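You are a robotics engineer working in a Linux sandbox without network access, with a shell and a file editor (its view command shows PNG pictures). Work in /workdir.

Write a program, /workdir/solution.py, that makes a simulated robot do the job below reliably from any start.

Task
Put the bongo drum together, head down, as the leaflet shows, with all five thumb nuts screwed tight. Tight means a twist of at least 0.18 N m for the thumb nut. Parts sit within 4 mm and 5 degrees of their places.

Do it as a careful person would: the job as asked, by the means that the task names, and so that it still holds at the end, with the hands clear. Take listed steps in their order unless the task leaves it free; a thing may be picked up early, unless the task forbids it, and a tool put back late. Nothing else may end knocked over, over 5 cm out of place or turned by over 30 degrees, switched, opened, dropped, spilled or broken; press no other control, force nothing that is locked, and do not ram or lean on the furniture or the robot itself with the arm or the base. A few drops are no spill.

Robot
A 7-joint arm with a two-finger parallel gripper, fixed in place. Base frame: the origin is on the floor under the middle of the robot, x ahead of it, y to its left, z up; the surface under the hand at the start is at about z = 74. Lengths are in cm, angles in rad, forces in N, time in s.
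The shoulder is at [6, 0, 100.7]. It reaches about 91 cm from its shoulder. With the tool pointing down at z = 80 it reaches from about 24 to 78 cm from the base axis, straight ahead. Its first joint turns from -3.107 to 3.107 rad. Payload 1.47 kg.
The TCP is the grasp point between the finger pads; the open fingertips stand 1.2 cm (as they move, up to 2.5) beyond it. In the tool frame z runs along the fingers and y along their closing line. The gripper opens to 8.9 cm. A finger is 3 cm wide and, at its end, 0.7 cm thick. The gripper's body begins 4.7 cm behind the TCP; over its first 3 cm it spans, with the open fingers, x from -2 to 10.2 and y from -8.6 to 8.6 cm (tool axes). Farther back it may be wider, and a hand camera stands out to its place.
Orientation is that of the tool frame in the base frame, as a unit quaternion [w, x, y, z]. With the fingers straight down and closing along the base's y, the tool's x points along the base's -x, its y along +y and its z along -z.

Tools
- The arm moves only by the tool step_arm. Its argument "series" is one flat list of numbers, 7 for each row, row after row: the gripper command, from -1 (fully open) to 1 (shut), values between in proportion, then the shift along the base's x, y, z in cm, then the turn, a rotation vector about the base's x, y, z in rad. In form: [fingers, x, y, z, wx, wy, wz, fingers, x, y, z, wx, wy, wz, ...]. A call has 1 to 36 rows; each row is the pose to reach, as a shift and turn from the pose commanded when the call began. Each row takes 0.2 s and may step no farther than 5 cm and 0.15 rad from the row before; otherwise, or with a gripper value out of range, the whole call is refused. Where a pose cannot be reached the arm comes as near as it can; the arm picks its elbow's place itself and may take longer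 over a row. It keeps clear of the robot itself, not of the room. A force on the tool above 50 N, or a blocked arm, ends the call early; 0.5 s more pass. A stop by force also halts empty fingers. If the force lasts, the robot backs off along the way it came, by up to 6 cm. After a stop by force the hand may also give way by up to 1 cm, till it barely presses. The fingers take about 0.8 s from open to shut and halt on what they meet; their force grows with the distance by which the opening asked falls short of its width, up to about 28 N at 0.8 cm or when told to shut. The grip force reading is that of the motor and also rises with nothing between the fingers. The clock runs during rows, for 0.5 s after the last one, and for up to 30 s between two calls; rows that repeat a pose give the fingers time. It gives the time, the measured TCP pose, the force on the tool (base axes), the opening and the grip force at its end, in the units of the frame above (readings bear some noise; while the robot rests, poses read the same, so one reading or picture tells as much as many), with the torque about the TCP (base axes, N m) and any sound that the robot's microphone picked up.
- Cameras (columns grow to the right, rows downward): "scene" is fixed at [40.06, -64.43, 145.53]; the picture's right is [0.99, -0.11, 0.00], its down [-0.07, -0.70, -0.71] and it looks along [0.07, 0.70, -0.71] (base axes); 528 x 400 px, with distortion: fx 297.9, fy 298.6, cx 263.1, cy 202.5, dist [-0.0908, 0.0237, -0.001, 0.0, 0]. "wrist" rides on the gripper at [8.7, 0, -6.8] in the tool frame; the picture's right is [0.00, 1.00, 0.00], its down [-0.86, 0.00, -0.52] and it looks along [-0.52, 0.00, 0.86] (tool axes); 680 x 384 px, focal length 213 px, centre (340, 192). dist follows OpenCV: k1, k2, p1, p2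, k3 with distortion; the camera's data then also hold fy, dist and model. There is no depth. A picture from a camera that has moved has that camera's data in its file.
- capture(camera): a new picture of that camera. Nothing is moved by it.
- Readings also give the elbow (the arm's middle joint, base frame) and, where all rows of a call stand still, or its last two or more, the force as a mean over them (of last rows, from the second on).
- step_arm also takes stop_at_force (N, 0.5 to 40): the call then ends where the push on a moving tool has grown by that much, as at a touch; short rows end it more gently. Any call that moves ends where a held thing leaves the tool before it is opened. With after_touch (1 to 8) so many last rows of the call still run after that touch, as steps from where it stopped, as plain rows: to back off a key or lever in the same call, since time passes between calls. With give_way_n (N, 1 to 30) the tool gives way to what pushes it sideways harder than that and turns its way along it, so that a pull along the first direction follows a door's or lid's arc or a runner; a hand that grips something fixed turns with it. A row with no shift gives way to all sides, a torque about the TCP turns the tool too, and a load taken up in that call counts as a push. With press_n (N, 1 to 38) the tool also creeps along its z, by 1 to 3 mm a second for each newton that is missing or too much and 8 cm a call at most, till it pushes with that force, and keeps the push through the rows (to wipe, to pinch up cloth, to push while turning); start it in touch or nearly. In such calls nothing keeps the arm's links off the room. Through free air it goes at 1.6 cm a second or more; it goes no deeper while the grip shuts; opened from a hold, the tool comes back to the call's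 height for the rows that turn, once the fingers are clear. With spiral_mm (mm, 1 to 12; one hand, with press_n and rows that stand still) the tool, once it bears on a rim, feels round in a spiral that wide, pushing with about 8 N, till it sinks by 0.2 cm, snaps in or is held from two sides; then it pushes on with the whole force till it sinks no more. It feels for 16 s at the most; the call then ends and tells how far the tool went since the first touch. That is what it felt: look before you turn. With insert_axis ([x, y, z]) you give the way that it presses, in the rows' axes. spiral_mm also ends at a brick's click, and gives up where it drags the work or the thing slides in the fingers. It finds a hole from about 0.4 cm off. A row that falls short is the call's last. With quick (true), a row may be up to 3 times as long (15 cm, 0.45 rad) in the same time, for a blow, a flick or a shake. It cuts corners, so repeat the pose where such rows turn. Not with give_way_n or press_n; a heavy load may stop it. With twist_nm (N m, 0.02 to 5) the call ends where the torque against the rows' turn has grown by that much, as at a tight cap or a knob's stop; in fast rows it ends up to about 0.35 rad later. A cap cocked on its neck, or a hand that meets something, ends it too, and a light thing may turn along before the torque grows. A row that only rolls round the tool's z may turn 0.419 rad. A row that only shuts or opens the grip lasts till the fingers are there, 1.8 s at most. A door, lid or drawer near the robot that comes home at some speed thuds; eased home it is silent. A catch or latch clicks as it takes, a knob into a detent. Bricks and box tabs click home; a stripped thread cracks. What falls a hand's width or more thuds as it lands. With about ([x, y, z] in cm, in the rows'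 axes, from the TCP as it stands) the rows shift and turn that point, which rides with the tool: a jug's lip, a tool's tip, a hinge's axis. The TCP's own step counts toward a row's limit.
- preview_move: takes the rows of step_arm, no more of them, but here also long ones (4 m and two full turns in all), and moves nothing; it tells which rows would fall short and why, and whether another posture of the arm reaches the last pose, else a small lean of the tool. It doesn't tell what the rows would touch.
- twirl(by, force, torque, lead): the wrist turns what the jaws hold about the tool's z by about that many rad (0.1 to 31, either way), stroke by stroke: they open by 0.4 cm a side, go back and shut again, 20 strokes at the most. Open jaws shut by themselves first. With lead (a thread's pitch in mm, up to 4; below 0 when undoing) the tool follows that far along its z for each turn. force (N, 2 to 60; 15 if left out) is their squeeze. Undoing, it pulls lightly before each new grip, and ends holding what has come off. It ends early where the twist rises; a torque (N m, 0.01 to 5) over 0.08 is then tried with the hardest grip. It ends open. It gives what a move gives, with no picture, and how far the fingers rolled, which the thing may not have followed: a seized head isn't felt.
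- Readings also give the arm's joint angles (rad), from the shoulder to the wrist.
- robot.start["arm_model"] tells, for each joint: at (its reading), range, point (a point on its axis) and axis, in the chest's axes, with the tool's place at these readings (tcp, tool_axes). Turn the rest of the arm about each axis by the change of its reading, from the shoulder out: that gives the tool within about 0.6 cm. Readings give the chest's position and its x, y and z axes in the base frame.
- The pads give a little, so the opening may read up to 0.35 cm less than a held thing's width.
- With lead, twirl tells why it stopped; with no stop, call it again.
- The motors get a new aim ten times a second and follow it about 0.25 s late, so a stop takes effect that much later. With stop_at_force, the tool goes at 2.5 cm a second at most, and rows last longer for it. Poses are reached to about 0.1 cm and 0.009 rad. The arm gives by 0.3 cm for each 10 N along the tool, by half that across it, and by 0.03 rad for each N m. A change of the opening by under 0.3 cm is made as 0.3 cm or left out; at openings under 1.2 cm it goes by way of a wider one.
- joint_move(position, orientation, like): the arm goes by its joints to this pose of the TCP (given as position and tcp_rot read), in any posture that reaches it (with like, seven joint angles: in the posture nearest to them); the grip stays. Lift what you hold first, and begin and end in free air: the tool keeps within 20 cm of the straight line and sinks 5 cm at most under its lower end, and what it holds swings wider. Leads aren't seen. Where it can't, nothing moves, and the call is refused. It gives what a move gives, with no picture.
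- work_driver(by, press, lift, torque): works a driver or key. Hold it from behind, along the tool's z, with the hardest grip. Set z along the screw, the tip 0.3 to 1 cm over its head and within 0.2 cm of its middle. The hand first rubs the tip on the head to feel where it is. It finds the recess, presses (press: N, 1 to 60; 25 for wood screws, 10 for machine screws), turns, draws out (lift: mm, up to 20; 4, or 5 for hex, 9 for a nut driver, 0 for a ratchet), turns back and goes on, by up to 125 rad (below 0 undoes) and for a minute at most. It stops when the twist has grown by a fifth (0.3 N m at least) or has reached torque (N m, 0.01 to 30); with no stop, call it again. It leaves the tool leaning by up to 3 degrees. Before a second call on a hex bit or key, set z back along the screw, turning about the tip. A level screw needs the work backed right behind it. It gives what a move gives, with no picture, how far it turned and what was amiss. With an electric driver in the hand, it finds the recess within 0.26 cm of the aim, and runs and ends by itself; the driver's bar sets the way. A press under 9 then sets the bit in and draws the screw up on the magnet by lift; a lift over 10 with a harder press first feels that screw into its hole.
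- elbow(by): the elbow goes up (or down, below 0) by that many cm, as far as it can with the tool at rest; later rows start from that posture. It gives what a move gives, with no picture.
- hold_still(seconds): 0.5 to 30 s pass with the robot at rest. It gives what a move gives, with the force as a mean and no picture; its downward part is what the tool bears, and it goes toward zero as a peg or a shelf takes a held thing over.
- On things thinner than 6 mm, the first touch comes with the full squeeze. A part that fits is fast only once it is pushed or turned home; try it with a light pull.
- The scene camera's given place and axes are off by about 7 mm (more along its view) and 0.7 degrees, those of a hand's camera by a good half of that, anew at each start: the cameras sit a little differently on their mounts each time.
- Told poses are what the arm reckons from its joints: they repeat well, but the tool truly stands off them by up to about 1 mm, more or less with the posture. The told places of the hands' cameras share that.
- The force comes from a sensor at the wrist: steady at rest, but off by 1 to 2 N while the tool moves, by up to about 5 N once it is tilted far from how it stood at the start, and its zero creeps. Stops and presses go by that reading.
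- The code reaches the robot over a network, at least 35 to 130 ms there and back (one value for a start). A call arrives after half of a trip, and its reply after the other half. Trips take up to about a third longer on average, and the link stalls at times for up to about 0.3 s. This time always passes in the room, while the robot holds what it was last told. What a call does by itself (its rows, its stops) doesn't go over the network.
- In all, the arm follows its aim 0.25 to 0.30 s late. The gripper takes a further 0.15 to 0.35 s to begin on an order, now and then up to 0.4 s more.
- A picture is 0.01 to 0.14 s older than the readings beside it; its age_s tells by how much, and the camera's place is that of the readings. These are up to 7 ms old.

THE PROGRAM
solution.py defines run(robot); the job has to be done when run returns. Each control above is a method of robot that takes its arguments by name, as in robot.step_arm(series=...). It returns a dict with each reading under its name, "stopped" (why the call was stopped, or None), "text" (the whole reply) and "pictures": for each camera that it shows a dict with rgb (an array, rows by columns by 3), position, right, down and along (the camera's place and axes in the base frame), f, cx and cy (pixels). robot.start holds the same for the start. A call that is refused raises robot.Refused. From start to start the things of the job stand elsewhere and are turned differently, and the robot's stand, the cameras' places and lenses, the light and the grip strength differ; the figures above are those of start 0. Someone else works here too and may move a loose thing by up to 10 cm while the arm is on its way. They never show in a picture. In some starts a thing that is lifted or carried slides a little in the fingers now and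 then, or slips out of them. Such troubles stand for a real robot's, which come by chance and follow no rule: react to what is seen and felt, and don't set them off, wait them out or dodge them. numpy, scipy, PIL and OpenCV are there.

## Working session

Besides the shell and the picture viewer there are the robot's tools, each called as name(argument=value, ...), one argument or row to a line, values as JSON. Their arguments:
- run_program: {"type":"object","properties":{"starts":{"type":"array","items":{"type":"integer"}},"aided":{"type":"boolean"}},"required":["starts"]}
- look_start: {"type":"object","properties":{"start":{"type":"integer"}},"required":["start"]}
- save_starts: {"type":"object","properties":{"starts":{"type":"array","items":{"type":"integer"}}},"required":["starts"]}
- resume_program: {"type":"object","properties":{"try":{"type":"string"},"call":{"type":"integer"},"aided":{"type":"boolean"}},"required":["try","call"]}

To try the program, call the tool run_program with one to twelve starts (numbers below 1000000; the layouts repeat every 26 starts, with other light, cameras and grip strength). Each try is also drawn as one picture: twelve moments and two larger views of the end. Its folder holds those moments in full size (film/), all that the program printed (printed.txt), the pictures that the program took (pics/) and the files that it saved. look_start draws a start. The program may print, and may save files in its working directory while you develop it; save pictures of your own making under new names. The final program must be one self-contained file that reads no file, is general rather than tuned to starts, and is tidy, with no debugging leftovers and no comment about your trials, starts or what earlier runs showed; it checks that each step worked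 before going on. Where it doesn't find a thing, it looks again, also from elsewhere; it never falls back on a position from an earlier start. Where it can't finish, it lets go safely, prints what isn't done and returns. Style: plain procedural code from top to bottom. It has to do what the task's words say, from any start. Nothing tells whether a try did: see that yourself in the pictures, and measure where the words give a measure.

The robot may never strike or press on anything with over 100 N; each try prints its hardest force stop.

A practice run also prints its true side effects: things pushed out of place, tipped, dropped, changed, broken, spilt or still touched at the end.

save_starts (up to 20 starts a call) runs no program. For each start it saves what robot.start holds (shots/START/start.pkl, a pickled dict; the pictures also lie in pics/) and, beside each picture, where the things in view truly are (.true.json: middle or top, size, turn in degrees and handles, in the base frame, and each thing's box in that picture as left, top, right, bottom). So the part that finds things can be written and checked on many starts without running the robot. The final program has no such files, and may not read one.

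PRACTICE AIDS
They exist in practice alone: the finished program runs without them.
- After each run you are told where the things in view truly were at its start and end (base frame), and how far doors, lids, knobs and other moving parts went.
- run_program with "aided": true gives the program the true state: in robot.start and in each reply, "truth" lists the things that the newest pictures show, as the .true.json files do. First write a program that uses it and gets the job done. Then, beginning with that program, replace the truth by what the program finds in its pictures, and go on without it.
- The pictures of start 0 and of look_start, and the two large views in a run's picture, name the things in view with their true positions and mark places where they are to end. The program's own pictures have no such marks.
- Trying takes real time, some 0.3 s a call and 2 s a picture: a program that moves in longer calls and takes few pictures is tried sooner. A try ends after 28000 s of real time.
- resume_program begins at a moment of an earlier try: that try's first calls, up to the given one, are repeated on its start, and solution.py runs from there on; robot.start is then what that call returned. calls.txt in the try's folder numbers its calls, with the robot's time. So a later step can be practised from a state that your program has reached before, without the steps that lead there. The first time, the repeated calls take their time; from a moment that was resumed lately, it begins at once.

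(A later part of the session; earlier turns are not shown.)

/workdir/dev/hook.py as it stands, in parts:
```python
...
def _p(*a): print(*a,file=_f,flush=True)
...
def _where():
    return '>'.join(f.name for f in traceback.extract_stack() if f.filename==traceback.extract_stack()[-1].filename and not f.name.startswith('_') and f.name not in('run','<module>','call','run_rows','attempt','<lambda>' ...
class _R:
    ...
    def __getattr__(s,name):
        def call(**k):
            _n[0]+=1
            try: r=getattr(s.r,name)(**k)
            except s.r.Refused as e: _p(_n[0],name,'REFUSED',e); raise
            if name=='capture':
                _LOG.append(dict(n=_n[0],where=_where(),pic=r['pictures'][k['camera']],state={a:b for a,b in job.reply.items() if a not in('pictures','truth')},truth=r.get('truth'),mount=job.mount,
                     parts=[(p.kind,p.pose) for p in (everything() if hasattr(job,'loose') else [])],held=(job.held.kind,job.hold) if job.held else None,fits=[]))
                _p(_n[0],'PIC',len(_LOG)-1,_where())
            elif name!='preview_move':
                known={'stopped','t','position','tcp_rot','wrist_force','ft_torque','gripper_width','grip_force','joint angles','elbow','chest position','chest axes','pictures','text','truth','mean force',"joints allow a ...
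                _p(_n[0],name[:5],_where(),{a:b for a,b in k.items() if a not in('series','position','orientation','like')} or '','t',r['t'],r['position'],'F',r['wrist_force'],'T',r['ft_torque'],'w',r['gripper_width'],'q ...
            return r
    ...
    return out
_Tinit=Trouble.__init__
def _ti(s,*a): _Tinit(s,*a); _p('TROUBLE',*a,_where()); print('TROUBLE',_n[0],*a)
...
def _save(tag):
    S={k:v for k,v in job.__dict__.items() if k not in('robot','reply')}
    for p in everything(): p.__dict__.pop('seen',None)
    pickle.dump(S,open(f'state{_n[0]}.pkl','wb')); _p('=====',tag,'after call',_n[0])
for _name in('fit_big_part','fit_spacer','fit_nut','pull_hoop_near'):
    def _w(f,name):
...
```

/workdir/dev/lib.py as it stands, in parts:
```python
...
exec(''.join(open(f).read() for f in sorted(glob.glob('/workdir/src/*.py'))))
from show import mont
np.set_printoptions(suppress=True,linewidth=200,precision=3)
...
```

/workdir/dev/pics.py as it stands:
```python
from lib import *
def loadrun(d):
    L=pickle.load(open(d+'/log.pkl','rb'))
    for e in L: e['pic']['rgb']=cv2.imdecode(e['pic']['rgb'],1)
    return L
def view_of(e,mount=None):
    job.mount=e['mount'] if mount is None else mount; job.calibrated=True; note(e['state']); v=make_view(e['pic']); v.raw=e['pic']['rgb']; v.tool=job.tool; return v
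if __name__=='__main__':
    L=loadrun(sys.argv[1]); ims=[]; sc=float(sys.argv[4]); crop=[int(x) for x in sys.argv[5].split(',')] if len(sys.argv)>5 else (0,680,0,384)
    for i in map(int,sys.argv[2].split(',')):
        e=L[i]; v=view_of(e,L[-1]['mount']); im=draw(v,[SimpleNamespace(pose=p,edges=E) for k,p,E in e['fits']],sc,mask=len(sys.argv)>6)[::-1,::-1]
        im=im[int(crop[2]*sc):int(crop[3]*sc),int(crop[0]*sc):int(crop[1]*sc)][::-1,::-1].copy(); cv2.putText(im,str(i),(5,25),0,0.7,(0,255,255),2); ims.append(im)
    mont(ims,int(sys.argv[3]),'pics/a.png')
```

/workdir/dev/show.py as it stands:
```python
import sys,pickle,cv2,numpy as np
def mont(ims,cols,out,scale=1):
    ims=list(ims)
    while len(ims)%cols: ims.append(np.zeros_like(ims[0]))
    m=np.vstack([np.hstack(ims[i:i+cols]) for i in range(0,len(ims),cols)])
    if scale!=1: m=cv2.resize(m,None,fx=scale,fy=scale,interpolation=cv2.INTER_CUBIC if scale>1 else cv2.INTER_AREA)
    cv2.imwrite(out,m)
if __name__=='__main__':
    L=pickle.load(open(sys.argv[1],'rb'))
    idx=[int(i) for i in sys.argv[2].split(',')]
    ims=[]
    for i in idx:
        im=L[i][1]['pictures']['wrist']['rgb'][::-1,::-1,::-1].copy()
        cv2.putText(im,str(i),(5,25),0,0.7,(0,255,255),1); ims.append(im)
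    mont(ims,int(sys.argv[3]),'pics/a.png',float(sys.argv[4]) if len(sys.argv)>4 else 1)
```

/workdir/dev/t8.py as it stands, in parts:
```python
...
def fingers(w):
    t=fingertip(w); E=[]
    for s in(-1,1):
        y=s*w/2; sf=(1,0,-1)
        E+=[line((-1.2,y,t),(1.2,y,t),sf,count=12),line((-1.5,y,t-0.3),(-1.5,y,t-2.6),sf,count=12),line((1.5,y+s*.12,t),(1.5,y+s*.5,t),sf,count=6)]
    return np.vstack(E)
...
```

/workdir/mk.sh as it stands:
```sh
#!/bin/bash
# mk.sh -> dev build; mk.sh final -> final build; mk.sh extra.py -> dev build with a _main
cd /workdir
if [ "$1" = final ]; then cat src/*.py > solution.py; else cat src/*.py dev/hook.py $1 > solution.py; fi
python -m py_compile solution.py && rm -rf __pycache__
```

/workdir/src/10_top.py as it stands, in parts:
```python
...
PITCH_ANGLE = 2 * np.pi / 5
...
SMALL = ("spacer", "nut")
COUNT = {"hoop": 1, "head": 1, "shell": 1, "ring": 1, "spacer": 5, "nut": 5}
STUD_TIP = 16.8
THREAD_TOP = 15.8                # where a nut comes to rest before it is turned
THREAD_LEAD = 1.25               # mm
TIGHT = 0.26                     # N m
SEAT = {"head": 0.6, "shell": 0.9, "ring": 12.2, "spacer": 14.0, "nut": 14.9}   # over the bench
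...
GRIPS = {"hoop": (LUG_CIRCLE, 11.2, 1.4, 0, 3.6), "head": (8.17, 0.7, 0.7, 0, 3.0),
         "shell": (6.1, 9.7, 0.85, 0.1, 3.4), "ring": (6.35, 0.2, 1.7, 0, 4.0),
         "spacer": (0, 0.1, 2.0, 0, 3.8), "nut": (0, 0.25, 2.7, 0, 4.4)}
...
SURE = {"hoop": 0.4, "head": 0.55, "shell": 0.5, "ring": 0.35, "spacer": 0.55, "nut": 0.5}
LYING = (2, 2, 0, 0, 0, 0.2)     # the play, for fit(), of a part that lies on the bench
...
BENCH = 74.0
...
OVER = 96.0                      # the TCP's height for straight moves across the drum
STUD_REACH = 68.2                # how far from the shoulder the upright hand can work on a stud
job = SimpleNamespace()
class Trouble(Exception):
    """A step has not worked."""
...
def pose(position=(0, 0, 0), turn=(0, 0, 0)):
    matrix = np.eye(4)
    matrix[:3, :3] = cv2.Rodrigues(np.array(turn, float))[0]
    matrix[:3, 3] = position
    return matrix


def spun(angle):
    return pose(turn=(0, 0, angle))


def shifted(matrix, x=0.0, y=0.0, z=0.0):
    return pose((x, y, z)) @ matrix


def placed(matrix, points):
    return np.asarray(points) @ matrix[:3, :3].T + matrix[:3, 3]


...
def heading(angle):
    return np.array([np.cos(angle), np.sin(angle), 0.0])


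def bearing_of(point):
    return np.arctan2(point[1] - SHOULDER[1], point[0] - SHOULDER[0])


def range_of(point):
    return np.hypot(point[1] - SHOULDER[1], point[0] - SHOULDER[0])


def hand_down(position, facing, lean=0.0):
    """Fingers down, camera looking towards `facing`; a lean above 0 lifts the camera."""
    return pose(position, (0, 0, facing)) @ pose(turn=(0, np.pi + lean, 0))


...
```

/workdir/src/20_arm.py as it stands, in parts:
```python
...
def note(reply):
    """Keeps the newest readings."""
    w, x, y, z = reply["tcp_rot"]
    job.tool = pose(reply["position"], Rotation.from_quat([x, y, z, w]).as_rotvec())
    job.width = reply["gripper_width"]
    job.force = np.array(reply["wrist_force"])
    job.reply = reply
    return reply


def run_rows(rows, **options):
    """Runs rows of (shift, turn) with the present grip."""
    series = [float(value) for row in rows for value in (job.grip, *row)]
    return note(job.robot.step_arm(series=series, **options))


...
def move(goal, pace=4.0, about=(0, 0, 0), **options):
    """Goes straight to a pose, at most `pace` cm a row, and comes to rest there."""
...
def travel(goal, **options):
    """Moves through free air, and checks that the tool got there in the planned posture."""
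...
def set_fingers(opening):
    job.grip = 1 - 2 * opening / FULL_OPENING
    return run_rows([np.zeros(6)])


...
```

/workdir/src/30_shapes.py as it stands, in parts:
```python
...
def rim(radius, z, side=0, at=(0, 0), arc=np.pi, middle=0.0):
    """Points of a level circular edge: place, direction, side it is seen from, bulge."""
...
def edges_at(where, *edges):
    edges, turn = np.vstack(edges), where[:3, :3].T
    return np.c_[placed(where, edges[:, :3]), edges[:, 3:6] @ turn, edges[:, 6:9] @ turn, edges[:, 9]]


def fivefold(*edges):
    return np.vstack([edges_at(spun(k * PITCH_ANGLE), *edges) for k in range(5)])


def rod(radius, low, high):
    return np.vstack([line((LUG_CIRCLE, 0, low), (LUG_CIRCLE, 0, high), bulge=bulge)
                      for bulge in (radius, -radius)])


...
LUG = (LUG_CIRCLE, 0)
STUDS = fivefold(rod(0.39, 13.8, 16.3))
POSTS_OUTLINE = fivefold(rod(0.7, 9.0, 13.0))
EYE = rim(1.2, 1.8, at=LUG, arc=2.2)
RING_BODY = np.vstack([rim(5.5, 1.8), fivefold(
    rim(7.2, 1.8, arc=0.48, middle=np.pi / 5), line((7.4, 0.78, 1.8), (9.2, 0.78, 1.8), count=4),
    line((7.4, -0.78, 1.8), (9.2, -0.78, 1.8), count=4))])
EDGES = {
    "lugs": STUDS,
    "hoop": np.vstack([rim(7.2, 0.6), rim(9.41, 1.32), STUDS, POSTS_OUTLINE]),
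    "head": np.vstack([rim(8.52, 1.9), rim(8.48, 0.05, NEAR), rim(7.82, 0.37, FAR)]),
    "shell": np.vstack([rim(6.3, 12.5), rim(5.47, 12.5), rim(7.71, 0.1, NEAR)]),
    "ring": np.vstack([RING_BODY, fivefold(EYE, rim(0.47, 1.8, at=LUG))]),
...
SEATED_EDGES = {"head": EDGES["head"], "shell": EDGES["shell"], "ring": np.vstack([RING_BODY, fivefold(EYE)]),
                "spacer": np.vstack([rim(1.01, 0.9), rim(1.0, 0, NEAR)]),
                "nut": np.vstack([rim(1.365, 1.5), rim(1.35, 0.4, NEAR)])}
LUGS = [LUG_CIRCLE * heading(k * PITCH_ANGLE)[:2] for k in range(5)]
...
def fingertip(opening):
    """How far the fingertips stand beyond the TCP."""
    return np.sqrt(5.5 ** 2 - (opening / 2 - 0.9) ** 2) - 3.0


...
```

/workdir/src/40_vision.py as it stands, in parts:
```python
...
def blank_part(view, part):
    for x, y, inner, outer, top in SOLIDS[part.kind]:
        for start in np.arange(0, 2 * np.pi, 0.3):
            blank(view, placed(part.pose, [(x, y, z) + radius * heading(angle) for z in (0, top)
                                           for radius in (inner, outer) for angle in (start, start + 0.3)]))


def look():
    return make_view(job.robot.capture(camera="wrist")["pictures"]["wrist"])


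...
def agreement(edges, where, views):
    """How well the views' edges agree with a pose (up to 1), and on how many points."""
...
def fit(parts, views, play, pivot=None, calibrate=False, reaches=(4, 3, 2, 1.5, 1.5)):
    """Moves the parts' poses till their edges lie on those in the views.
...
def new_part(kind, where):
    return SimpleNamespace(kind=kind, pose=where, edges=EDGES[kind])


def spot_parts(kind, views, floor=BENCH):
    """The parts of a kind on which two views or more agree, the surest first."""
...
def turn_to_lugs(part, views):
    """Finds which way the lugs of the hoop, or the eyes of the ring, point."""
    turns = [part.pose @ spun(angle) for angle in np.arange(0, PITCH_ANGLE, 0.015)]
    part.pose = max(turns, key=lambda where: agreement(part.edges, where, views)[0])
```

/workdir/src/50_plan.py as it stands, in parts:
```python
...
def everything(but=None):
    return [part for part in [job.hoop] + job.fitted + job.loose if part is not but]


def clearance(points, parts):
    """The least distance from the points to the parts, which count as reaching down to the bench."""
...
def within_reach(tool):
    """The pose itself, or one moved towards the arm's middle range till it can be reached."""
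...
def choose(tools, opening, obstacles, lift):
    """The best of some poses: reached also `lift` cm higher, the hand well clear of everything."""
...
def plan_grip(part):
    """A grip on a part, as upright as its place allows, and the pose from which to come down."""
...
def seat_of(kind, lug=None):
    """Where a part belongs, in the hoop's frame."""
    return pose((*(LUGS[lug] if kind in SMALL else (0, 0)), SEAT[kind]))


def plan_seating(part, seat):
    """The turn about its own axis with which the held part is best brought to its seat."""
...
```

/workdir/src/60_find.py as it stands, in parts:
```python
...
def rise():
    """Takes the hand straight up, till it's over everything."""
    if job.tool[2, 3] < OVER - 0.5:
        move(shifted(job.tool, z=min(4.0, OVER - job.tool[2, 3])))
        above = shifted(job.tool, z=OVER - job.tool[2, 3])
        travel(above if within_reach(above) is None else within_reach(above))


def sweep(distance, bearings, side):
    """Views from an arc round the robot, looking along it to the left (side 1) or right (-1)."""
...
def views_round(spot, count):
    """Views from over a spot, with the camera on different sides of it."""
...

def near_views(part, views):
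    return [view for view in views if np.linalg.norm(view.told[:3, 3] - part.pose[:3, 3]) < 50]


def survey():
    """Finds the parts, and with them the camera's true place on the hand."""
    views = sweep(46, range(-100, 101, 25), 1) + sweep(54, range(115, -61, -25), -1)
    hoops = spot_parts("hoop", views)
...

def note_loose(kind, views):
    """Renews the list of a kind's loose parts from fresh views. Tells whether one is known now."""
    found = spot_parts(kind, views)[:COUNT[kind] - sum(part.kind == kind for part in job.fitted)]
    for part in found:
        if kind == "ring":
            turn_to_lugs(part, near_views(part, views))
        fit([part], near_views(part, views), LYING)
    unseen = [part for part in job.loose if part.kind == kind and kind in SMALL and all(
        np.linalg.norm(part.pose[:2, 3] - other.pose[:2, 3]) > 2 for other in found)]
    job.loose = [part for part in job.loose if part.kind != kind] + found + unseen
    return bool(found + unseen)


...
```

```bash
cd /workdir && python - <<'E'
s=open('src/60_find.py').read()
s=s[:s.index('def note_loose')]
s=s.replace('''def near_views(part, views):
    return [view for view in views if np.linalg.norm(view.told[:3, 3] - part.pose[:3, 3]) < 50]
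''','''def near_views(part, views):
    return [view for view in views if np.linalg.norm(view.told[:3, 3] - part.pose[:3, 3]) < 50]


def bench_views(distance):
    return sweep(distance, range(-80, 121, 20), 1) + sweep(distance + 6, range(110, -71, -20), -1)
''')
s+='''def renew_loose(views):
    """Brings the list of loose parts up to date from fresh views."""
    renewed = []
    for kind in SEAT:
        wanted = COUNT[kind] - sum(part.kind == kind for part in job.fitted)
        found, unseen = [], []
        for part in spot_parts(kind, views)[:2 * wanted] if wanted else []:
            if kind == "ring":
                turn_to_lugs(part, near_views(part, views))
            fit([part], near_views(part, views), LYING)
            part.score = agreement(part.edges, part.pose, near_views(part, views))[0]
            if part.score > SURE[kind]:
                found.append(part)
        for part in job.loose:
            score, count = agreement(part.edges, part.pose, near_views(part, views))
            if part.kind == kind and (count < 2 * len(part.edges) or score > SURE[kind] / 2) and all(
                    np.linalg.norm((part.pose - other.pose)[:2, 3]) > 1.8 for other in found):
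                unseen.append(part)
        renewed += (sorted(found, key=lambda part: -part.score) + unseen)[:wanted]
    job.loose = renewed


def next_loose(kind):
    """The loose part of a kind that has most room round it; looked for if none is known."""
    for distance in (46, 58, 34, None):
        parts = [part for part in job.loose if part.kind == kind]
        if parts:
            return max(parts, key=lambda part: clearance(
                placed(part.pose, [(0, 0, 0.5)]), everything(but=part)))
        if distance:
            renew_loose(bench_views(distance))
    raise Trouble(f"no loose {kind} is to be seen")


def confirm(part):
    """Measures a part in a new picture; it has to be where it was last seen."""
    view, before = look(), part.pose
    fit([part], [view], LYING)
    score = agreement(part.edges, part.pose, [view])[0]
    if score < SURE[part.kind] or np.linalg.norm((part.pose - before)[:3, 3]) > 1.0:
        job.loose = [other for other in job.loose if other is not part]
        raise Trouble(f"the {part.kind} isn't where it was")


def move_drum(hoop_pose):
    job.hoop.pose = hoop_pose
    for part in job.fitted:
        part.pose = hoop_pose @ part.seat


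def drum_edges():
    """The edges by which the drum, as far as it's built, is measured; in the hoop's frame."""
    kinds = [part.kind for part in job.fitted]
    if "shell" not in kinds:
        return np.vstack([STUDS, POSTS_OUTLINE, rim(9.41, 1.32)] + [rim(7.2, 0.6)] * ("head" not in kinds))
    if "ring" not in kinds:
        return np.vstack([STUDS, STUDS, POSTS_OUTLINE])
    ring = job.fitted[kinds.index("ring")]
    edges = [edges_at(ring.seat, RING_BODY)]
    for lug in range(5):
        on_stud, turn = [part for part in job.fitted if part.lug == lug], spun(lug * PITCH_ANGLE)
        if on_stud:
            edges.append(edges_at(on_stud[-1].seat, SEATED_EDGES[on_stud[-1].kind]))
        else:
            edges.append(edges_at(turn, EYE) + (0, 0, SEAT["ring"], *np.zeros(7)))
        if len(on_stud) < 2:
            edges += [edges_at(turn, rod(0.39, 14.4 + 0.9 * len(on_stud), 16.4))] * 2
    return np.vstack(edges)


def fit_drum(views, play, reaches):
    """Fits the drum's place to some views, and tells whether they show it there."""
    job.hoop.edges = drum_edges()
    fit([job.hoop], views, (play, play, 0, 0, 0, play / 10), reaches=reaches)
    move_drum(job.hoop.pose)
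    return agreement(job.hoop.edges, job.hoop.pose, views)[0] > SURE["hoop"]


def measure_drum():
    """Measures the drum's place from all round, after a search if it has gone. Gives the views."""
    views = views_round(job.hoop.pose[:3, 3], 3)
    if fit_drum(views, 2.0, (8, 6, 4, 3, 2, 1.5, 1.5)):
        return views
    top = ([job.hoop] + [part for part in job.fitted if part.kind not in SMALL])[-1]
    for distance in (46, 58, 34):
        views += bench_views(distance)
        for found in spot_parts(top.kind, views, top.pose[2, 3])[:2]:
            job.hoop.pose = shifted(job.hoop.pose, *(found.pose - job.hoop.pose)[:2, 3])
            close = views_round(job.hoop.pose[:3, 3], 3)
            turn_to_lugs(job.hoop, close)
            if fit_drum(close, 2.0, (8, 6, 4, 3, 2, 1.5, 1.5)):
                return close
    raise Trouble("the drum isn't to be seen")
'''
open('src/60_find.py','w').write(s)
def sub(f,a,b):
    s=open(f).read(); assert s.count(a)==1,(f,a,s.count(a)); open(f,'w').write(s.replace(a,b))
sub('src/40_vision.py','np.arange(0, PITCH_ANGLE, 0.015)','np.arange(-PITCH_ANGLE / 2, PITCH_ANGLE / 2, 0.015)')
sub('src/40_vision.py','SimpleNamespace(kind=kind, pose=where, edges=EDGES[kind])','SimpleNamespace(kind=kind, pose=where, edges=EDGES[kind], lug=None)')
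sub('src/20_arm.py','''    job.reply = reply
    return reply
''','''    job.reply = reply
    if job.held and job.width < job.held.width - 0.4:
        job.dropped, job.held = job.held, None
        raise Trouble(f"the {job.dropped.kind} has slipped from the fingers")
    return reply
''')
E
cat > src/70_work.py <<'E'


# ---------------------------------------------------------------- handling

def feel_down(goal, force=4.0):
    """Goes gently to a pose below, or till something is touched. Gives the height left over."""
    move(goal, pace=0.5, stop_at_force=force)
    return job.tool[2, 3] - goal[2, 3]


def close_on(part):
    """Comes down on a part and shuts the fingers on it."""
    grip, above = plan_grip(part)
    grip = np.linalg.inv(part.pose) @ grip
    thickness, opening = GRIPS[part.kind][2], GRIPS[part.kind][4]
    rise()
    set_fingers(opening)
    job.doubtful = part.pose[:3, 3]
    travel(above)
    if part.kind not in SMALL:
        confirm(part)
    travel(shifted(part.pose @ grip, z=4.0))
    confirm(part)
    move(shifted(part.pose @ grip, z=3.0))
    if feel_down(part.pose @ grip) > 0.3:
        raise Trouble(f"the fingers met something over the {part.kind}")
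    set_fingers(0)
    if not thickness - 0.4 < job.width < thickness + 0.6:
        set_fingers(opening)
        raise Trouble(f"the fingers missed the {part.kind}")
    job.held, job.hold, part.width = part, np.linalg.inv(job.tool) @ part.pose, job.width
    job.loose = [other for other in job.loose if other is not part]
    if part.kind in SMALL:
        job.hold[1, 3] = 0


def check_hold():
    """Measures how the held part sits in the fingers. Gives the view of what lies beyond it."""
    part, view = job.held, look()
    part.pose = job.tool @ job.hold
    play = (0.3, 0.01, 0.03, 0.003, 0.03, 0.003) if part.kind in SMALL else (0.3, 0.1, 0.3, 0.05, 0.05, 0.05)
    fit([part], [view], play, pivot=job.tool @ pose((0, 0, 2)), reaches=(8, 6, 4, 3, 2, 1.5, 1.5))
    job.hold = np.linalg.inv(job.tool) @ part.pose
    blank_part(view, part)
    return view


def tool_for(where):
    """The tool pose that brings the held part to a pose."""
    return where @ np.linalg.inv(job.hold)


def take(part):
    close_on(part)
    part.taken_from = part.pose
    move(shifted(job.tool, z=4.0), pace=1.5)
    check_hold()


def let_go():
    part, job.held = job.held, None
    set_fingers(GRIPS[part.kind][2] + 1.2)


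def carry_over(where):
    """Carries the held part, over the studs' height, to above a pose."""
    height = BENCH + STUD_TIP + 1.3
    up = shifted(job.tool, z=max(height - (job.tool @ job.hold)[2, 3], 0))
    travel(up if within_reach(up) is None else within_reach(up), pace=3.0)
    goal = tool_for(shifted(where, z=height - where[2, 3]))
    travel(goal if within_reach(goal) is None else within_reach(goal), pace=3.0, about=job.hold[:3, 3])


def set_down(where):
    """Puts the held part on the bench."""
    part = job.held
    carry_over(where)
    check_hold()
    move(tool_for(shifted(where, z=4.0)), stop_at_force=5)
    if feel_down(tool_for(shifted(where, z=-0.3)), 3.0) > 0.9:
        raise Trouble(f"something lies where the {part.kind} was to be put down")
    part.pose = pose((*(job.tool @ job.hold)[:2, 3], BENCH), (0, 0, np.arctan2(where[1, 0], where[0, 0])))
    job.loose.append(part)
    let_go()
    rise()


def free_spot(part):
    """A clear place on the bench, in easy reach, to which the held small part can be brought."""
    for spot in sorted(job.spots, key=lambda spot: abs(range_of(spot) - 48)
                       + 0.2 * np.linalg.norm(spot - part.pose[:3, 3])):
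        if clearance(np.array([spot]), everything()) > 3.5:
            tools = [tool_for(pose(spot, (0, 0, angle))) for angle in np.arange(0, 2 * np.pi, 0.26)]
            plan = choose(tools, GRIPS[part.kind][4], everything(), 4.0)
            if plan:
                return plan[0] @ job.hold
    raise Trouble(f"there's no clear place for the {part.kind}")


def fetch(kind):
    """Takes a loose part. A small one that only the leaning hand reaches is first put nearer."""
    part = next_loose(kind)
    take(part)
    if kind in SMALL and job.hold[2, 2] > -np.cos(0.07):
        set_down(free_spot(part))
        take(part)
    return part


def pull_hoop_near():
    """Slides the hoop by its nearest lug, as far as the upright hand needs to reach every stud."""
    lugs = placed(job.hoop.pose, [(*lug, 0) for lug in LUGS])
    if max(range_of(lug) for lug in lugs) < STUD_REACH:
        return
    outline = placed(job.hoop.pose, np.vstack([rim(9.4, 0), fivefold(rim(0.9, 0, at=LUG))])[:, :3])
    inward = bearing_of(job.hoop.pose[:3, 3]) + np.pi
    pulls = [distance * heading(inward + angle)
             for distance in np.arange(0.5, 16, 0.25) for angle in np.arange(-0.6, 0.61, 0.15)]
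    pulls = [pull for pull in pulls if max(range_of(lug + pull) for lug in lugs) < STUD_REACH - 0.3]
    pull = min(pulls, key=lambda pull: np.linalg.norm(pull) - min(clearance(outline + pull, job.loose), 1))
    close_on(job.hoop)
    move(shifted(job.tool, *pull), pace=0.4, stop_at_force=20)
    move_drum(job.tool @ job.hold)
    let_go()
    measure_drum()


def height_over(seat):
    """How far the held part is above a seat."""
    return (job.tool @ job.hold - job.hoop.pose @ seat)[2, 3]


def line_up(seat, height, play=0.02):
    """Looks at the held part and the drum, then brings the part to a height straight over its seat."""
    if not fit_drum([check_hold()], play, (4, 3, 2, 1.5, 1.5)):
        raise Trouble("the drum isn't where it was")
    move(tool_for(shifted(job.hoop.pose @ seat, z=height)))


def lower_onto(seat, leeway):
    """Lowers the held part till it bears on its seat. Where it lands too high, aims anew, then feels round."""
    for miss in range(4):
        feel_down(tool_for(shifted(job.hoop.pose @ seat, z=-leeway)), 3.0 + miss)
        if height_over(seat) > leeway and miss > 0:
            run_rows([np.zeros(6)] * 2, press_n=8, spiral_mm=2 + miss, insert_axis=[0, 0, -1])
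            feel_down(shifted(job.tool, z=-height_over(seat) - leeway), 5.0)
        if height_over(seat) < leeway:
            return
        move(shifted(job.tool, z=0.6))
        line_up(seat, height_over(seat), play=0.2)
    raise Trouble(f"the {job.held.kind} doesn't go onto its seat")


def leave(seat):
    """Lets go of the held part, which is now a part of the drum."""
    part = job.held
    part.seat, part.pose, part.edges = seat, job.hoop.pose @ seat, SEATED_EDGES[part.kind]
    job.fitted.append(part)
    let_go()


def check_seated(part, views):
    """Measures a fitted part, which has to sit level and close to its place."""
    play = (0.1, 0.1, 0.1, 0, 0, 0) if part.kind in SMALL else (0.3, 0.3, 0.3, 0.05, 0.05, 0.05)
    fit([part], views, play)
    part.seat = np.linalg.inv(job.hoop.pose) @ part.pose
    miss = np.linalg.norm((part.seat - seat_of(part.kind, part.lug))[:3, 3])
    return miss < 0.35 and part.seat[2, 2] > np.cos(0.06) and agreement(part.edges, part.pose, views)[0] > 0.3


# ---------------------------------------------------------------- the steps

def fit_big_part(kind):
    pull_hoop_near()
    part = fetch(kind)
    seat = plan_seating(part, seat_of(kind))
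    carry_over(job.hoop.pose @ seat)
    line_up(seat, STUD_TIP + 0.9 - SEAT[kind])
    if kind == "ring":
        line_up(seat, STUD_TIP + 0.4 - SEAT[kind])
    else:
        if feel_down(tool_for(shifted(job.hoop.pose @ seat, z=3.0))) > 0.5:
            raise Trouble(f"the {kind} met something on its way down")
        line_up(seat, 2.4)
    lower_onto(seat, 0.3)
    leave(seat)
    move(shifted(job.tool, z=max(OVER - job.tool[2, 3], 4.0)), pace=2.0)
    if not check_seated(part, measure_drum()):
        print(f"the {kind} doesn't sit right")


def put_on_stud(kind, lug, height, leeway):
    part = fetch(kind)
    part.lug = lug
    seat = plan_seating(part, seat_of(kind, lug))
    carry_over(job.hoop.pose @ seat)
    line_up(seat, STUD_TIP + 0.4 - SEAT[kind])
    seat = shifted(seat, z=height - SEAT[kind])
    lower_onto(seat, leeway)
    return part, seat


def fit_spacer(lug):
    part, seat = put_on_stud("spacer", lug, SEAT["spacer"], 0.3)
    leave(seat)
    move(shifted(job.tool, z=OVER - job.tool[2, 3]), pace=3.0)
    if not check_seated(part, [look()]):
        print("the spacer doesn't sit right")


def screw_tight(nut):
    """Turns the nut between the fingers till the twist has risen to TIGHT."""
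    for _ in range(5):
        reply = note(job.robot.twirl(by=15, force=15, torque=TIGHT, lead=THREAD_LEAD))
        if reply["stopped"]:
            break
    nut.seat = seat_of("nut", nut.lug)
    move_drum(job.hoop.pose)
    set_fingers(GRIPS["nut"][4])
    move(shifted(job.tool, z=OVER - job.tool[2, 3]), pace=3.0)
    if not check_seated(nut, [look()]):
        print("the nut doesn't sit right")
    return reply["fingers rolled"]


def fit_nut(lug):
    part, seat = put_on_stud("nut", lug, THREAD_TOP, 0.4)
    part.seat, part.pose, part.edges = seat, job.hoop.pose @ seat, SEATED_EDGES["nut"]
    job.fitted.append(part)
    job.held = None
    screw_tight(part)


def retighten(lug):
    nut = [part for part in job.fitted if part.lug == lug][-1]
    grip = hand_down(placed(job.hoop.pose, (*LUGS[lug], SEAT["nut"] + 0.4 + fingertip(2.7))), 0)
    grip = hand_down(grip[:3, 3], bearing_of(grip[:3, 3]) - np.pi)
    rise()
    set_fingers(GRIPS["nut"][4])
    travel(shifted(grip, z=3.0))
    if not fit_drum([look()], 0.1, (4, 3, 2, 1.5, 1.5)):
        raise Trouble("the drum isn't where it was")
    grip[:2, 3] = placed(job.hoop.pose, (*LUGS[lug], 0))[:2]
    move(shifted(grip, z=2.0))
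    if feel_down(grip) > 0.3:
        raise Trouble("the fingers met something over the nut")
    screw_tight(nut)


def recover():
    """After a mishap: frees the hand, and takes stock of the parts and the drum anew."""
    if job.held is job.hoop:
        let_go()
    if job.held:
        set_down(job.held.taken_from)
    if job.hoop:
        set_fingers(max(job.width, 2.0))
        views = views_round(job.tool[:3, 3] if job.dropped else job.doubtful, 4)
        renew_loose(views + measure_drum())
        job.dropped = None


def attempt(step, *arguments):
    """Does a step, with a few fresh starts if need be. Tells whether it's done."""
    for mishaps in range(6):
        try:
            if mishaps:
                recover()
            step(*arguments)
            return True
        except (Trouble, job.robot.Refused) as trouble:
            print("Trouble:", trouble)
    return False


def begin(robot):
    job.__dict__.clear()
    job.robot, job.grip, job.mount, job.calibrated = robot, -1.0, np.eye(4), False
    job.hoop, job.held, job.dropped, job.doubtful, job.fitted, job.loose = None, None, None, None, [], []
    note(robot.start)


def run(robot):
    begin(robot)
    steps = [("finding the parts", survey)]
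    steps += [(f"fitting the {kind}", fit_big_part, kind) for kind in ("head", "shell", "ring")]
    steps += [(f"fitting spacer {lug + 1}", fit_spacer, lug) for lug in range(5)]
    steps += [(f"fitting nut {lug + 1}", fit_nut, lug) for lug in (0, 2, 4, 1, 3)]
    steps += [(f"checking nut {lug + 1}", retighten, lug) for lug in (0, 2, 4, 1, 3)]
    while steps and attempt(*steps[0][1:]):
        steps.pop(0)
    if steps:
        print("Not done:", ", ".join(step[0] for step in steps))
    rise()
E
python - <<'E'
def sub(f,a,b):
    s=open(f).read(); assert s.count(a)==1,(f,a,s.count(a)); open(f,'w').write(s.replace(a,b))
H='/workdir/dev/hook.py'
sub(H,"for _name in('fit_big_part','fit_spacer','fit_nut','pull_hoop_near'):","for _name in('fit_big_part','fit_spacer','fit_nut','retighten'):")
sub(H,"_p(_n[0],name[:5],_where(),","_p(_n[0],name[:5],_where()[-26:],")
sub(H,"""'q3',r['joint angles'][2],(r['stopped'] or '')[:200 if name=='twirl' else 60],""","""'q3',r['joint angles'][2],(r['stopped'] or '').replace('the force on the tool changed by as much as was asked; the commanded po','TOUCH')[:200 if name=='twirl' else 140],*(('TEXT',r['text'][-400:]) if k.get('spiral_mm') else ()),""")
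sub(H,"held=(job.held.kind,job.hold) if job.held else None,fits=[]))","held=(job.held.kind,job.hold) if job.held else None,fits=[],fitted=[(p.kind,p.lug,p.seat) for p in job.fitted]))")
sub(H,"for p in everything(): p.__dict__.pop('seen',None)","for p in everything(): p.__dict__.pop('seen',None)")
sub(H,"if hasattr(job,'loose') else []","if job.hoop else []")
sub(H,"_Tinit=Trouble.__init__","""_tt=time.time()
_Tinit=Trouble.__init__""")
sub(H,"_p('=====',tag,'after call',_n[0])","_p('=====',tag,'after call',_n[0],'real',int(time.time()-_tt))")
E
grep -n "joints allow" dev/hook.py | cut -c1-60; ./mk.sh; python dev/t4.py 2>&1 | tail -5
```

```text
23:                known={'stopped','t','position','tcp_rot'
  File "/workdir/dev/lib.py", line 12, in load
    note(r['state']); v=make_view(r['pictures']['wrist']); v.name=n; v.tool=job.tool; v.raw=r['pictures']['wrist']['rgb']; V.append(v)
    ~~~~^^^^^^^^^^^^
  File "<string>", line 192, in note
AttributeError: 'types.SimpleNamespace' object has no attribute 'held'
```

```bash
cd /workdir && sed -i 's/^from show import mont/from show import mont\njob.held=None/' dev/lib.py && cat > dev/x1.py <<'E'


def _main(robot):
    begin(robot); _n[0]=178; job.grip=1.0; job.calibrated=True
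    feel_down(shifted(job.tool,z=-2.2),3.0)
    note(robot.hold_still(seconds=0.5))
    for i in range(5):
        r=note(robot.twirl(by=15,force=15,torque=0.26,lead=1.25)); _p(r['text'][-600:])
        if r['stopped']: break
    look()
    set_fingers(0)
    def roll(a):
        r=run_rows([np.r_[0,0,0,0,0,-a]]*3); _p('   roll',a,'q7',r['joint angles'][6],'T',r['ft_torque'][2]); return r
    roll(-0.0)
    for i in range(14):
        r=roll(0.012)
        if abs(r['ft_torque'][2])>0.33: break
    for i in range(30):
        r=roll(-0.015)
    set_fingers(4.4)
E
./mk.sh dev/x1.py; tail -3 runs/011_start5/calls.txt
```

```text
190 458.1 s step_arm
191 459.1 s step_arm
192 460.4 s joint_move
```

resume_program(
  try="011_start5",
  call=178,
  aided=true,
)

```text
start 5: the program ran to its end; ended at 481 s after 40 calls; force stops 0; side effects: none; picture: runs/012_start5/film.png
truly, at the start (base frame, cm): drum hoop middle [23.4, 50.7, 82.4], turned 16.0 degrees; drum head middle [-5.5, 35.8, 74.9], turned 12.0 degrees; drum shell middle [-9.0, 58.9, 80.2], turned -23.0 degrees; bottom ring middle [50.7, 52.9, 74.9], turned 5.0 degrees; lug spacer middle [29.5, 29.3, 74.4], turned -158.0 degrees; lug spacer middle [44.2, 35.0, 74.4], turned -155.0 degrees; lug spacer middle [35.7, 32.1, 74.4], turned 58.0 degrees; lug spacer middle [70.4, 45.5, 74.4], turned -105.0 degrees; lug spacer middle [65.5, 33.9, 74.4], turned 12.0 degrees; thumb nut middle [8.0, 33.2, 74.7], turned -152.0 degrees; thumb nut middle [60.8, 34.4, 74.7], turned -108.0 degrees; thumb nut middle [23.3, 27.7, 74.7], turned 83.0 degrees; thumb nut middle [61.3, 27.9, 74.7], turned 175.0 degrees; thumb nut middle [54.7, 34.3, 74.7], turned -126.0 degrees; leaflet middle [30.7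, 79.2, 87.3], turned 0.0 degrees
truly, at the end (base frame, cm): drum hoop middle [23.4, 50.8, 82.4], turned 17.0 degrees; drum head middle [23.6, 50.0, 75.5], turned -17.0 degrees; drum shell middle [23.6, 49.9, 81.1], turned -85.0 degrees; bottom ring middle [23.4, 51.0, 87.1], turned 17.0 degrees; lug spacer middle [32.2, 56.0, 88.5], turned -133.0 degrees; lug spacer middle [44.2, 35.0, 74.4], turned -155.0 degrees; lug spacer middle [20.7, 59.9, 88.5], turned 91.0 degrees; lug spacer middle [70.4, 45.5, 74.4], turned -105.0 degrees; lug spacer middle [65.5, 33.9, 74.4], turned 12.0 degrees; thumb nut middle [32.2, 55.9, 89.7], turned 178.0 degrees; thumb nut middle [60.8, 34.4, 74.7], turned -108.0 degrees; thumb nut middle [61.3, 27.9, 74.7], turned 175.0 degrees; thumb nut middle [54.7, 34.3, 74.7], turned -126.0 degrees; leaflet middle [30.7, 79.2, 87.3], turned 0.0 degrees
```

```bash
cd /workdir; cut -c1-700 runs/012_start5/out.txt | grep -v 'roll>' | head -80
```

```text
179 step_ feel_down>move {'stop_at_force': 3.0} t 273.9 [32.17, 55.79, 92.43] F [-0.3, -1.4, 0.5] T [0.13, -0.06, -0.01] w 2.59 q3 -0.14 stopped in row 6: TOUCHse now lies on the row's line, as far along as the tool got {'stopped in row 6': "the force on the tool changed by as much as was asked; the commanded pose now lies on the row's line, as far along as the tool got"}
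180 hold_  {'seconds': 0.5} t 274.9 [32.17, 55.79, 92.43] F [-0.3, -1.2, 0.2] T [0.16, -0.06, -0.03] w 2.59 q3 -0.14  
181 twirl  {'by': 15, 'force': 15, 'torque': 0.26, 'lead': 1.25} t 328.9 [32.23, 55.87, 92.05] F [-0.6, -1.3, 0.4] T [0.19, -0.09, 0.0] w 4.0 q3 -0.138  {'fingers rolled': 14.992, 'strokes': 6}
t: 328.9
position: [32.23, 55.87, 92.05]
tcp_rot: [-0.013, 0.777, -0.629, -0.003]
wrist_force: [-0.6, -1.3, 0.4]
mean force: [-0.48, -1.37, 0.32]
ft_torque: [0.19, -0.09, 0.0]
gripper_width: 4.0
grip_force: 0.1
joint angles: [1.239, 0.52, -0.138, 1.478, 0.075, 1.121, 2.449]
elbow: [12.9, 17.79, 123.52]
chest position: [-0.0, 0.01, 100.7]
chest axes: [[1.0, 0.0, 0.0], [0.0, 1.0, 0.0], [0.0, 0.0, 1.0]]
fingers rolled: 14.992
strokes: 6
182 twirl  {'by': 15, 'force': 15, 'torque': 0.26, 'lead': 1.25} t 391.8 [32.08, 56.01, 91.66] F [-0.6, -1.0, 0.4] T [0.14, -0.1, 0.01] w 3.89 q3 0.086  {'fingers rolled': 14.992, 'strokes': 6}
t: 391.8
position: [32.08, 56.01, 91.66]
tcp_rot: [-0.015, 0.947, -0.321, 0.0]
wrist_force: [-0.6, -1.0, 0.4]
mean force: [-0.41, -1.22, 0.53]
ft_torque: [0.14, -0.1, 0.01]
gripper_width: 3.89
grip_force: 0.0
joint angles: [1.068, 0.522, 0.086, 1.485, -0.045, 1.107, 1.813]
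elbow: [14.81, 17.0, 123.49]
chest position: [-0.0, 0.01, 100.7]
chest axes: [[1.0, 0.0, 0.0], [0.0, 1.0, 0.0], [0.0, 0.0, 1.0]]
fingers rolled: 14.992
strokes: 6
183 twirl  {'by': 15, 'force': 15, 'torque': 0.26, 'lead': 1.25} t 439.8 [32.18, 55.94, 91.42] F [-0.7, -0.4, 0.6] T [0.05, -0.1, 0.02] w 3.89 q3 0.468 the twist at the wrist rose to the torque asked for {'fingers rolled': 8.151, 'strokes': 5}
t: 439.8
position: [32.18, 55.94, 91.42]
tcp_rot: [-0.01, 0.719, 0.695, 0.011]
wrist_force: [-0.7, -0.4, 0.6]
mean force: [-0.63, -0.56, 0.71]
ft_torque: [0.05, -0.1, 0.02]
gripper_width: 3.89
grip_force: 0.0
joint angles: [0.775, 0.567, 0.468, 1.484, -0.264, 1.126, -0.251]
elbow: [18.39, 15.5, 122.88]
chest position: [-0.0, 0.01, 100.7]
chest axes: [[1.0, 0.0, 0.0], [0.0, 1.0, 0.0], [0.0, 0.0, 1.0]]
fingers rolled: 8.151
strokes: 5
stopped: the twist at the wrist rose to the torque asked for
184 PIC 0 look
185 step_ set_fingers  t 441.1 [32.17, 55.94, 91.43] F [-0.4, 0.2, 0.5] T [-0.07, -0.18, -0.02] w 2.56 q3 0.468  
186 step_ roll  t 442.3 [32.17, 55.94, 91.43] F [-0.5, -0.7, 0.9] T [0.23, -0.03, 0.02] w 2.56 q3 0.468  
   roll -0.0 q7 -0.251 T 0.02
187 step_ roll  t 443.5 [32.18, 55.94, 91.43] F [-0.6, 0.0, 0.7] T [0.0, -0.11, 0.34] w 2.56 q3 0.468  
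   roll 0.012 q7 -0.248 T 0.34
188 step_ roll  t 444.8 [32.17, 55.94, 91.43] F [-0.6, -1.0, 0.6] T [0.22, -0.05, -0.12] w 2.56 q3 0.466  
   roll -0.015 q7 -0.25 T -0.12
189 step_ roll  t 446.0 [32.17, 55.94, 91.43] F [-0.9, -1.0, 0.6] T [0.25, -0.17, -0.21] w 2.56 q3 0.469  
   roll -0.015 q7 -0.26 T -0.21
190 step_ roll  t 447.2 [32.17, 55.94, 91.43] F [-1.6, -2.2, 1.2] T [0.19, -0.26, -0.17] w 2.59 q3 0.471  
   roll -0.015 q7 -0.271 T -0.17
191 step_ roll  t 448.4 [32.18, 55.94, 91.43] F [-0.7, 0.1, 0.4] T [0.24, -0.15, -0.41] w 2.59 q3 0.475  
   roll -0.015 q7 -0.288 T -0.41
192 step_ roll  t 449.6 [32.18, 55.93, 91.42] F [-0.3, 0.2, 0.7] T [0.15, -0.03, -0.47] w 2.59 q3 0.476  
   roll -0.015 q7 -0.3 T -0.47
193 step_ roll  t 450.8 [32.18, 55.93, 91.42] F [-0.5, -0.4, 0.5] T [-0.01, 0.16, -0.36] w 2.59 q3 0.48  
   roll -0.015 q7 -0.319 T -0.36
194 step_ roll  t 452.0 [32.18, 55.93, 91.42] F [-0.7, -1.4, 1.4] T [-0.03, 0.14, -0.27] w 2.59 q3 0.482  
   roll -0.015 q7 -0.328 T -0.27
195 step_ roll  t 453.3 [32.18, 55.93, 91.42] F [-1.0, -0.4, 0.7] T [0.32, -0.3, -0.35] w 2.59 q3 0.485  
   roll -0.015 q7 -0.347 T -0.35
196 step_ roll  t 454.5 [32.18, 55.93, 91.42] F [-0.1, 0.7, 0.4] T [0.07, 0.05, -0.42] w 2.59 q3 0.489  
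   roll -0.015 q7 -0.358 T -0.42
197 step_ roll  t 455.7 [32.18, 55.93, 91.41] F [-1.4, -1.6, 0.7] T [0.36, -0.36, -0.29] w 2.63 q3 0.492  
   roll -0.015 q7 -0.377 T -0.29
198 step_ roll  t 456.9 [32.18, 55.93, 91.41] F [-1.2, -0.4, 0.8] T [0.33, -0.33, -0.3] w 2.63 q3 0.494  
   roll -0.015 q7 -0.386 T -0.3
199 step_ roll  t 458.1 [32.18, 55.93, 91.41] F [-0.8, -0.6, 0.8] T [0.3, -0.21, -0.32] w 2.63 q3 0.497  
   roll -0.015 q7 -0.403 T -0.32
200 step_ roll  t 459.3 [32.18, 55.93, 91.41] F [-0.9, 0.1, 1.1] T [0.24, -0.16, -0.35] w 2.63 q3 0.499  
   roll -0.015 q7 -0.417 T -0.35
```

```bash
cd /workdir && grep '   roll' runs/012_start5/out.txt | awk '{printf "%s/%s ", $4,$6}'; echo; tail -3 runs/012_start5/out.txt | cut -c1-200; python dev/pics.py runs/012_start5 0 1 4 220,460,110,290
```

```text
-0.251/0.02 -0.248/0.34 -0.25/-0.12 -0.26/-0.21 -0.271/-0.17 -0.288/-0.41 -0.3/-0.47 -0.319/-0.36 -0.328/-0.27 -0.347/-0.35 -0.358/-0.42 -0.377/-0.29 -0.386/-0.3 -0.403/-0.32 -0.417/-0.35 -0.431/-0.31 -0.45/-0.25 -0.461/-0.31 -0.48/-0.28 -0.49/-0.26 -0.504/-0.26 -0.518/-0.25 -0.532/-0.19 -0.55/-0.18 -0.564/-0.2 -0.576/-0.16 -0.595/-0.14 -0.611/-0.09 -0.62/-0.05 -0.635/-0.05 -0.651/-0.07 -0.667/-0.03 
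217 step_ roll  t 479.9 [32.19, 55.94, 91.4] F [0.1, 0.8, 1.0] T [0.18, -0.06, -0.03] w 2.59 q3 0.545  
   roll -0.015 q7 -0.667 T -0.03
218 step_ set_fingers  t 481.4 [32.19, 55.94, 91.4] F [-0.6, -0.9, 0.9] T [0.13, -0.1, 0.0] w 4.39 q3 0.545  
```

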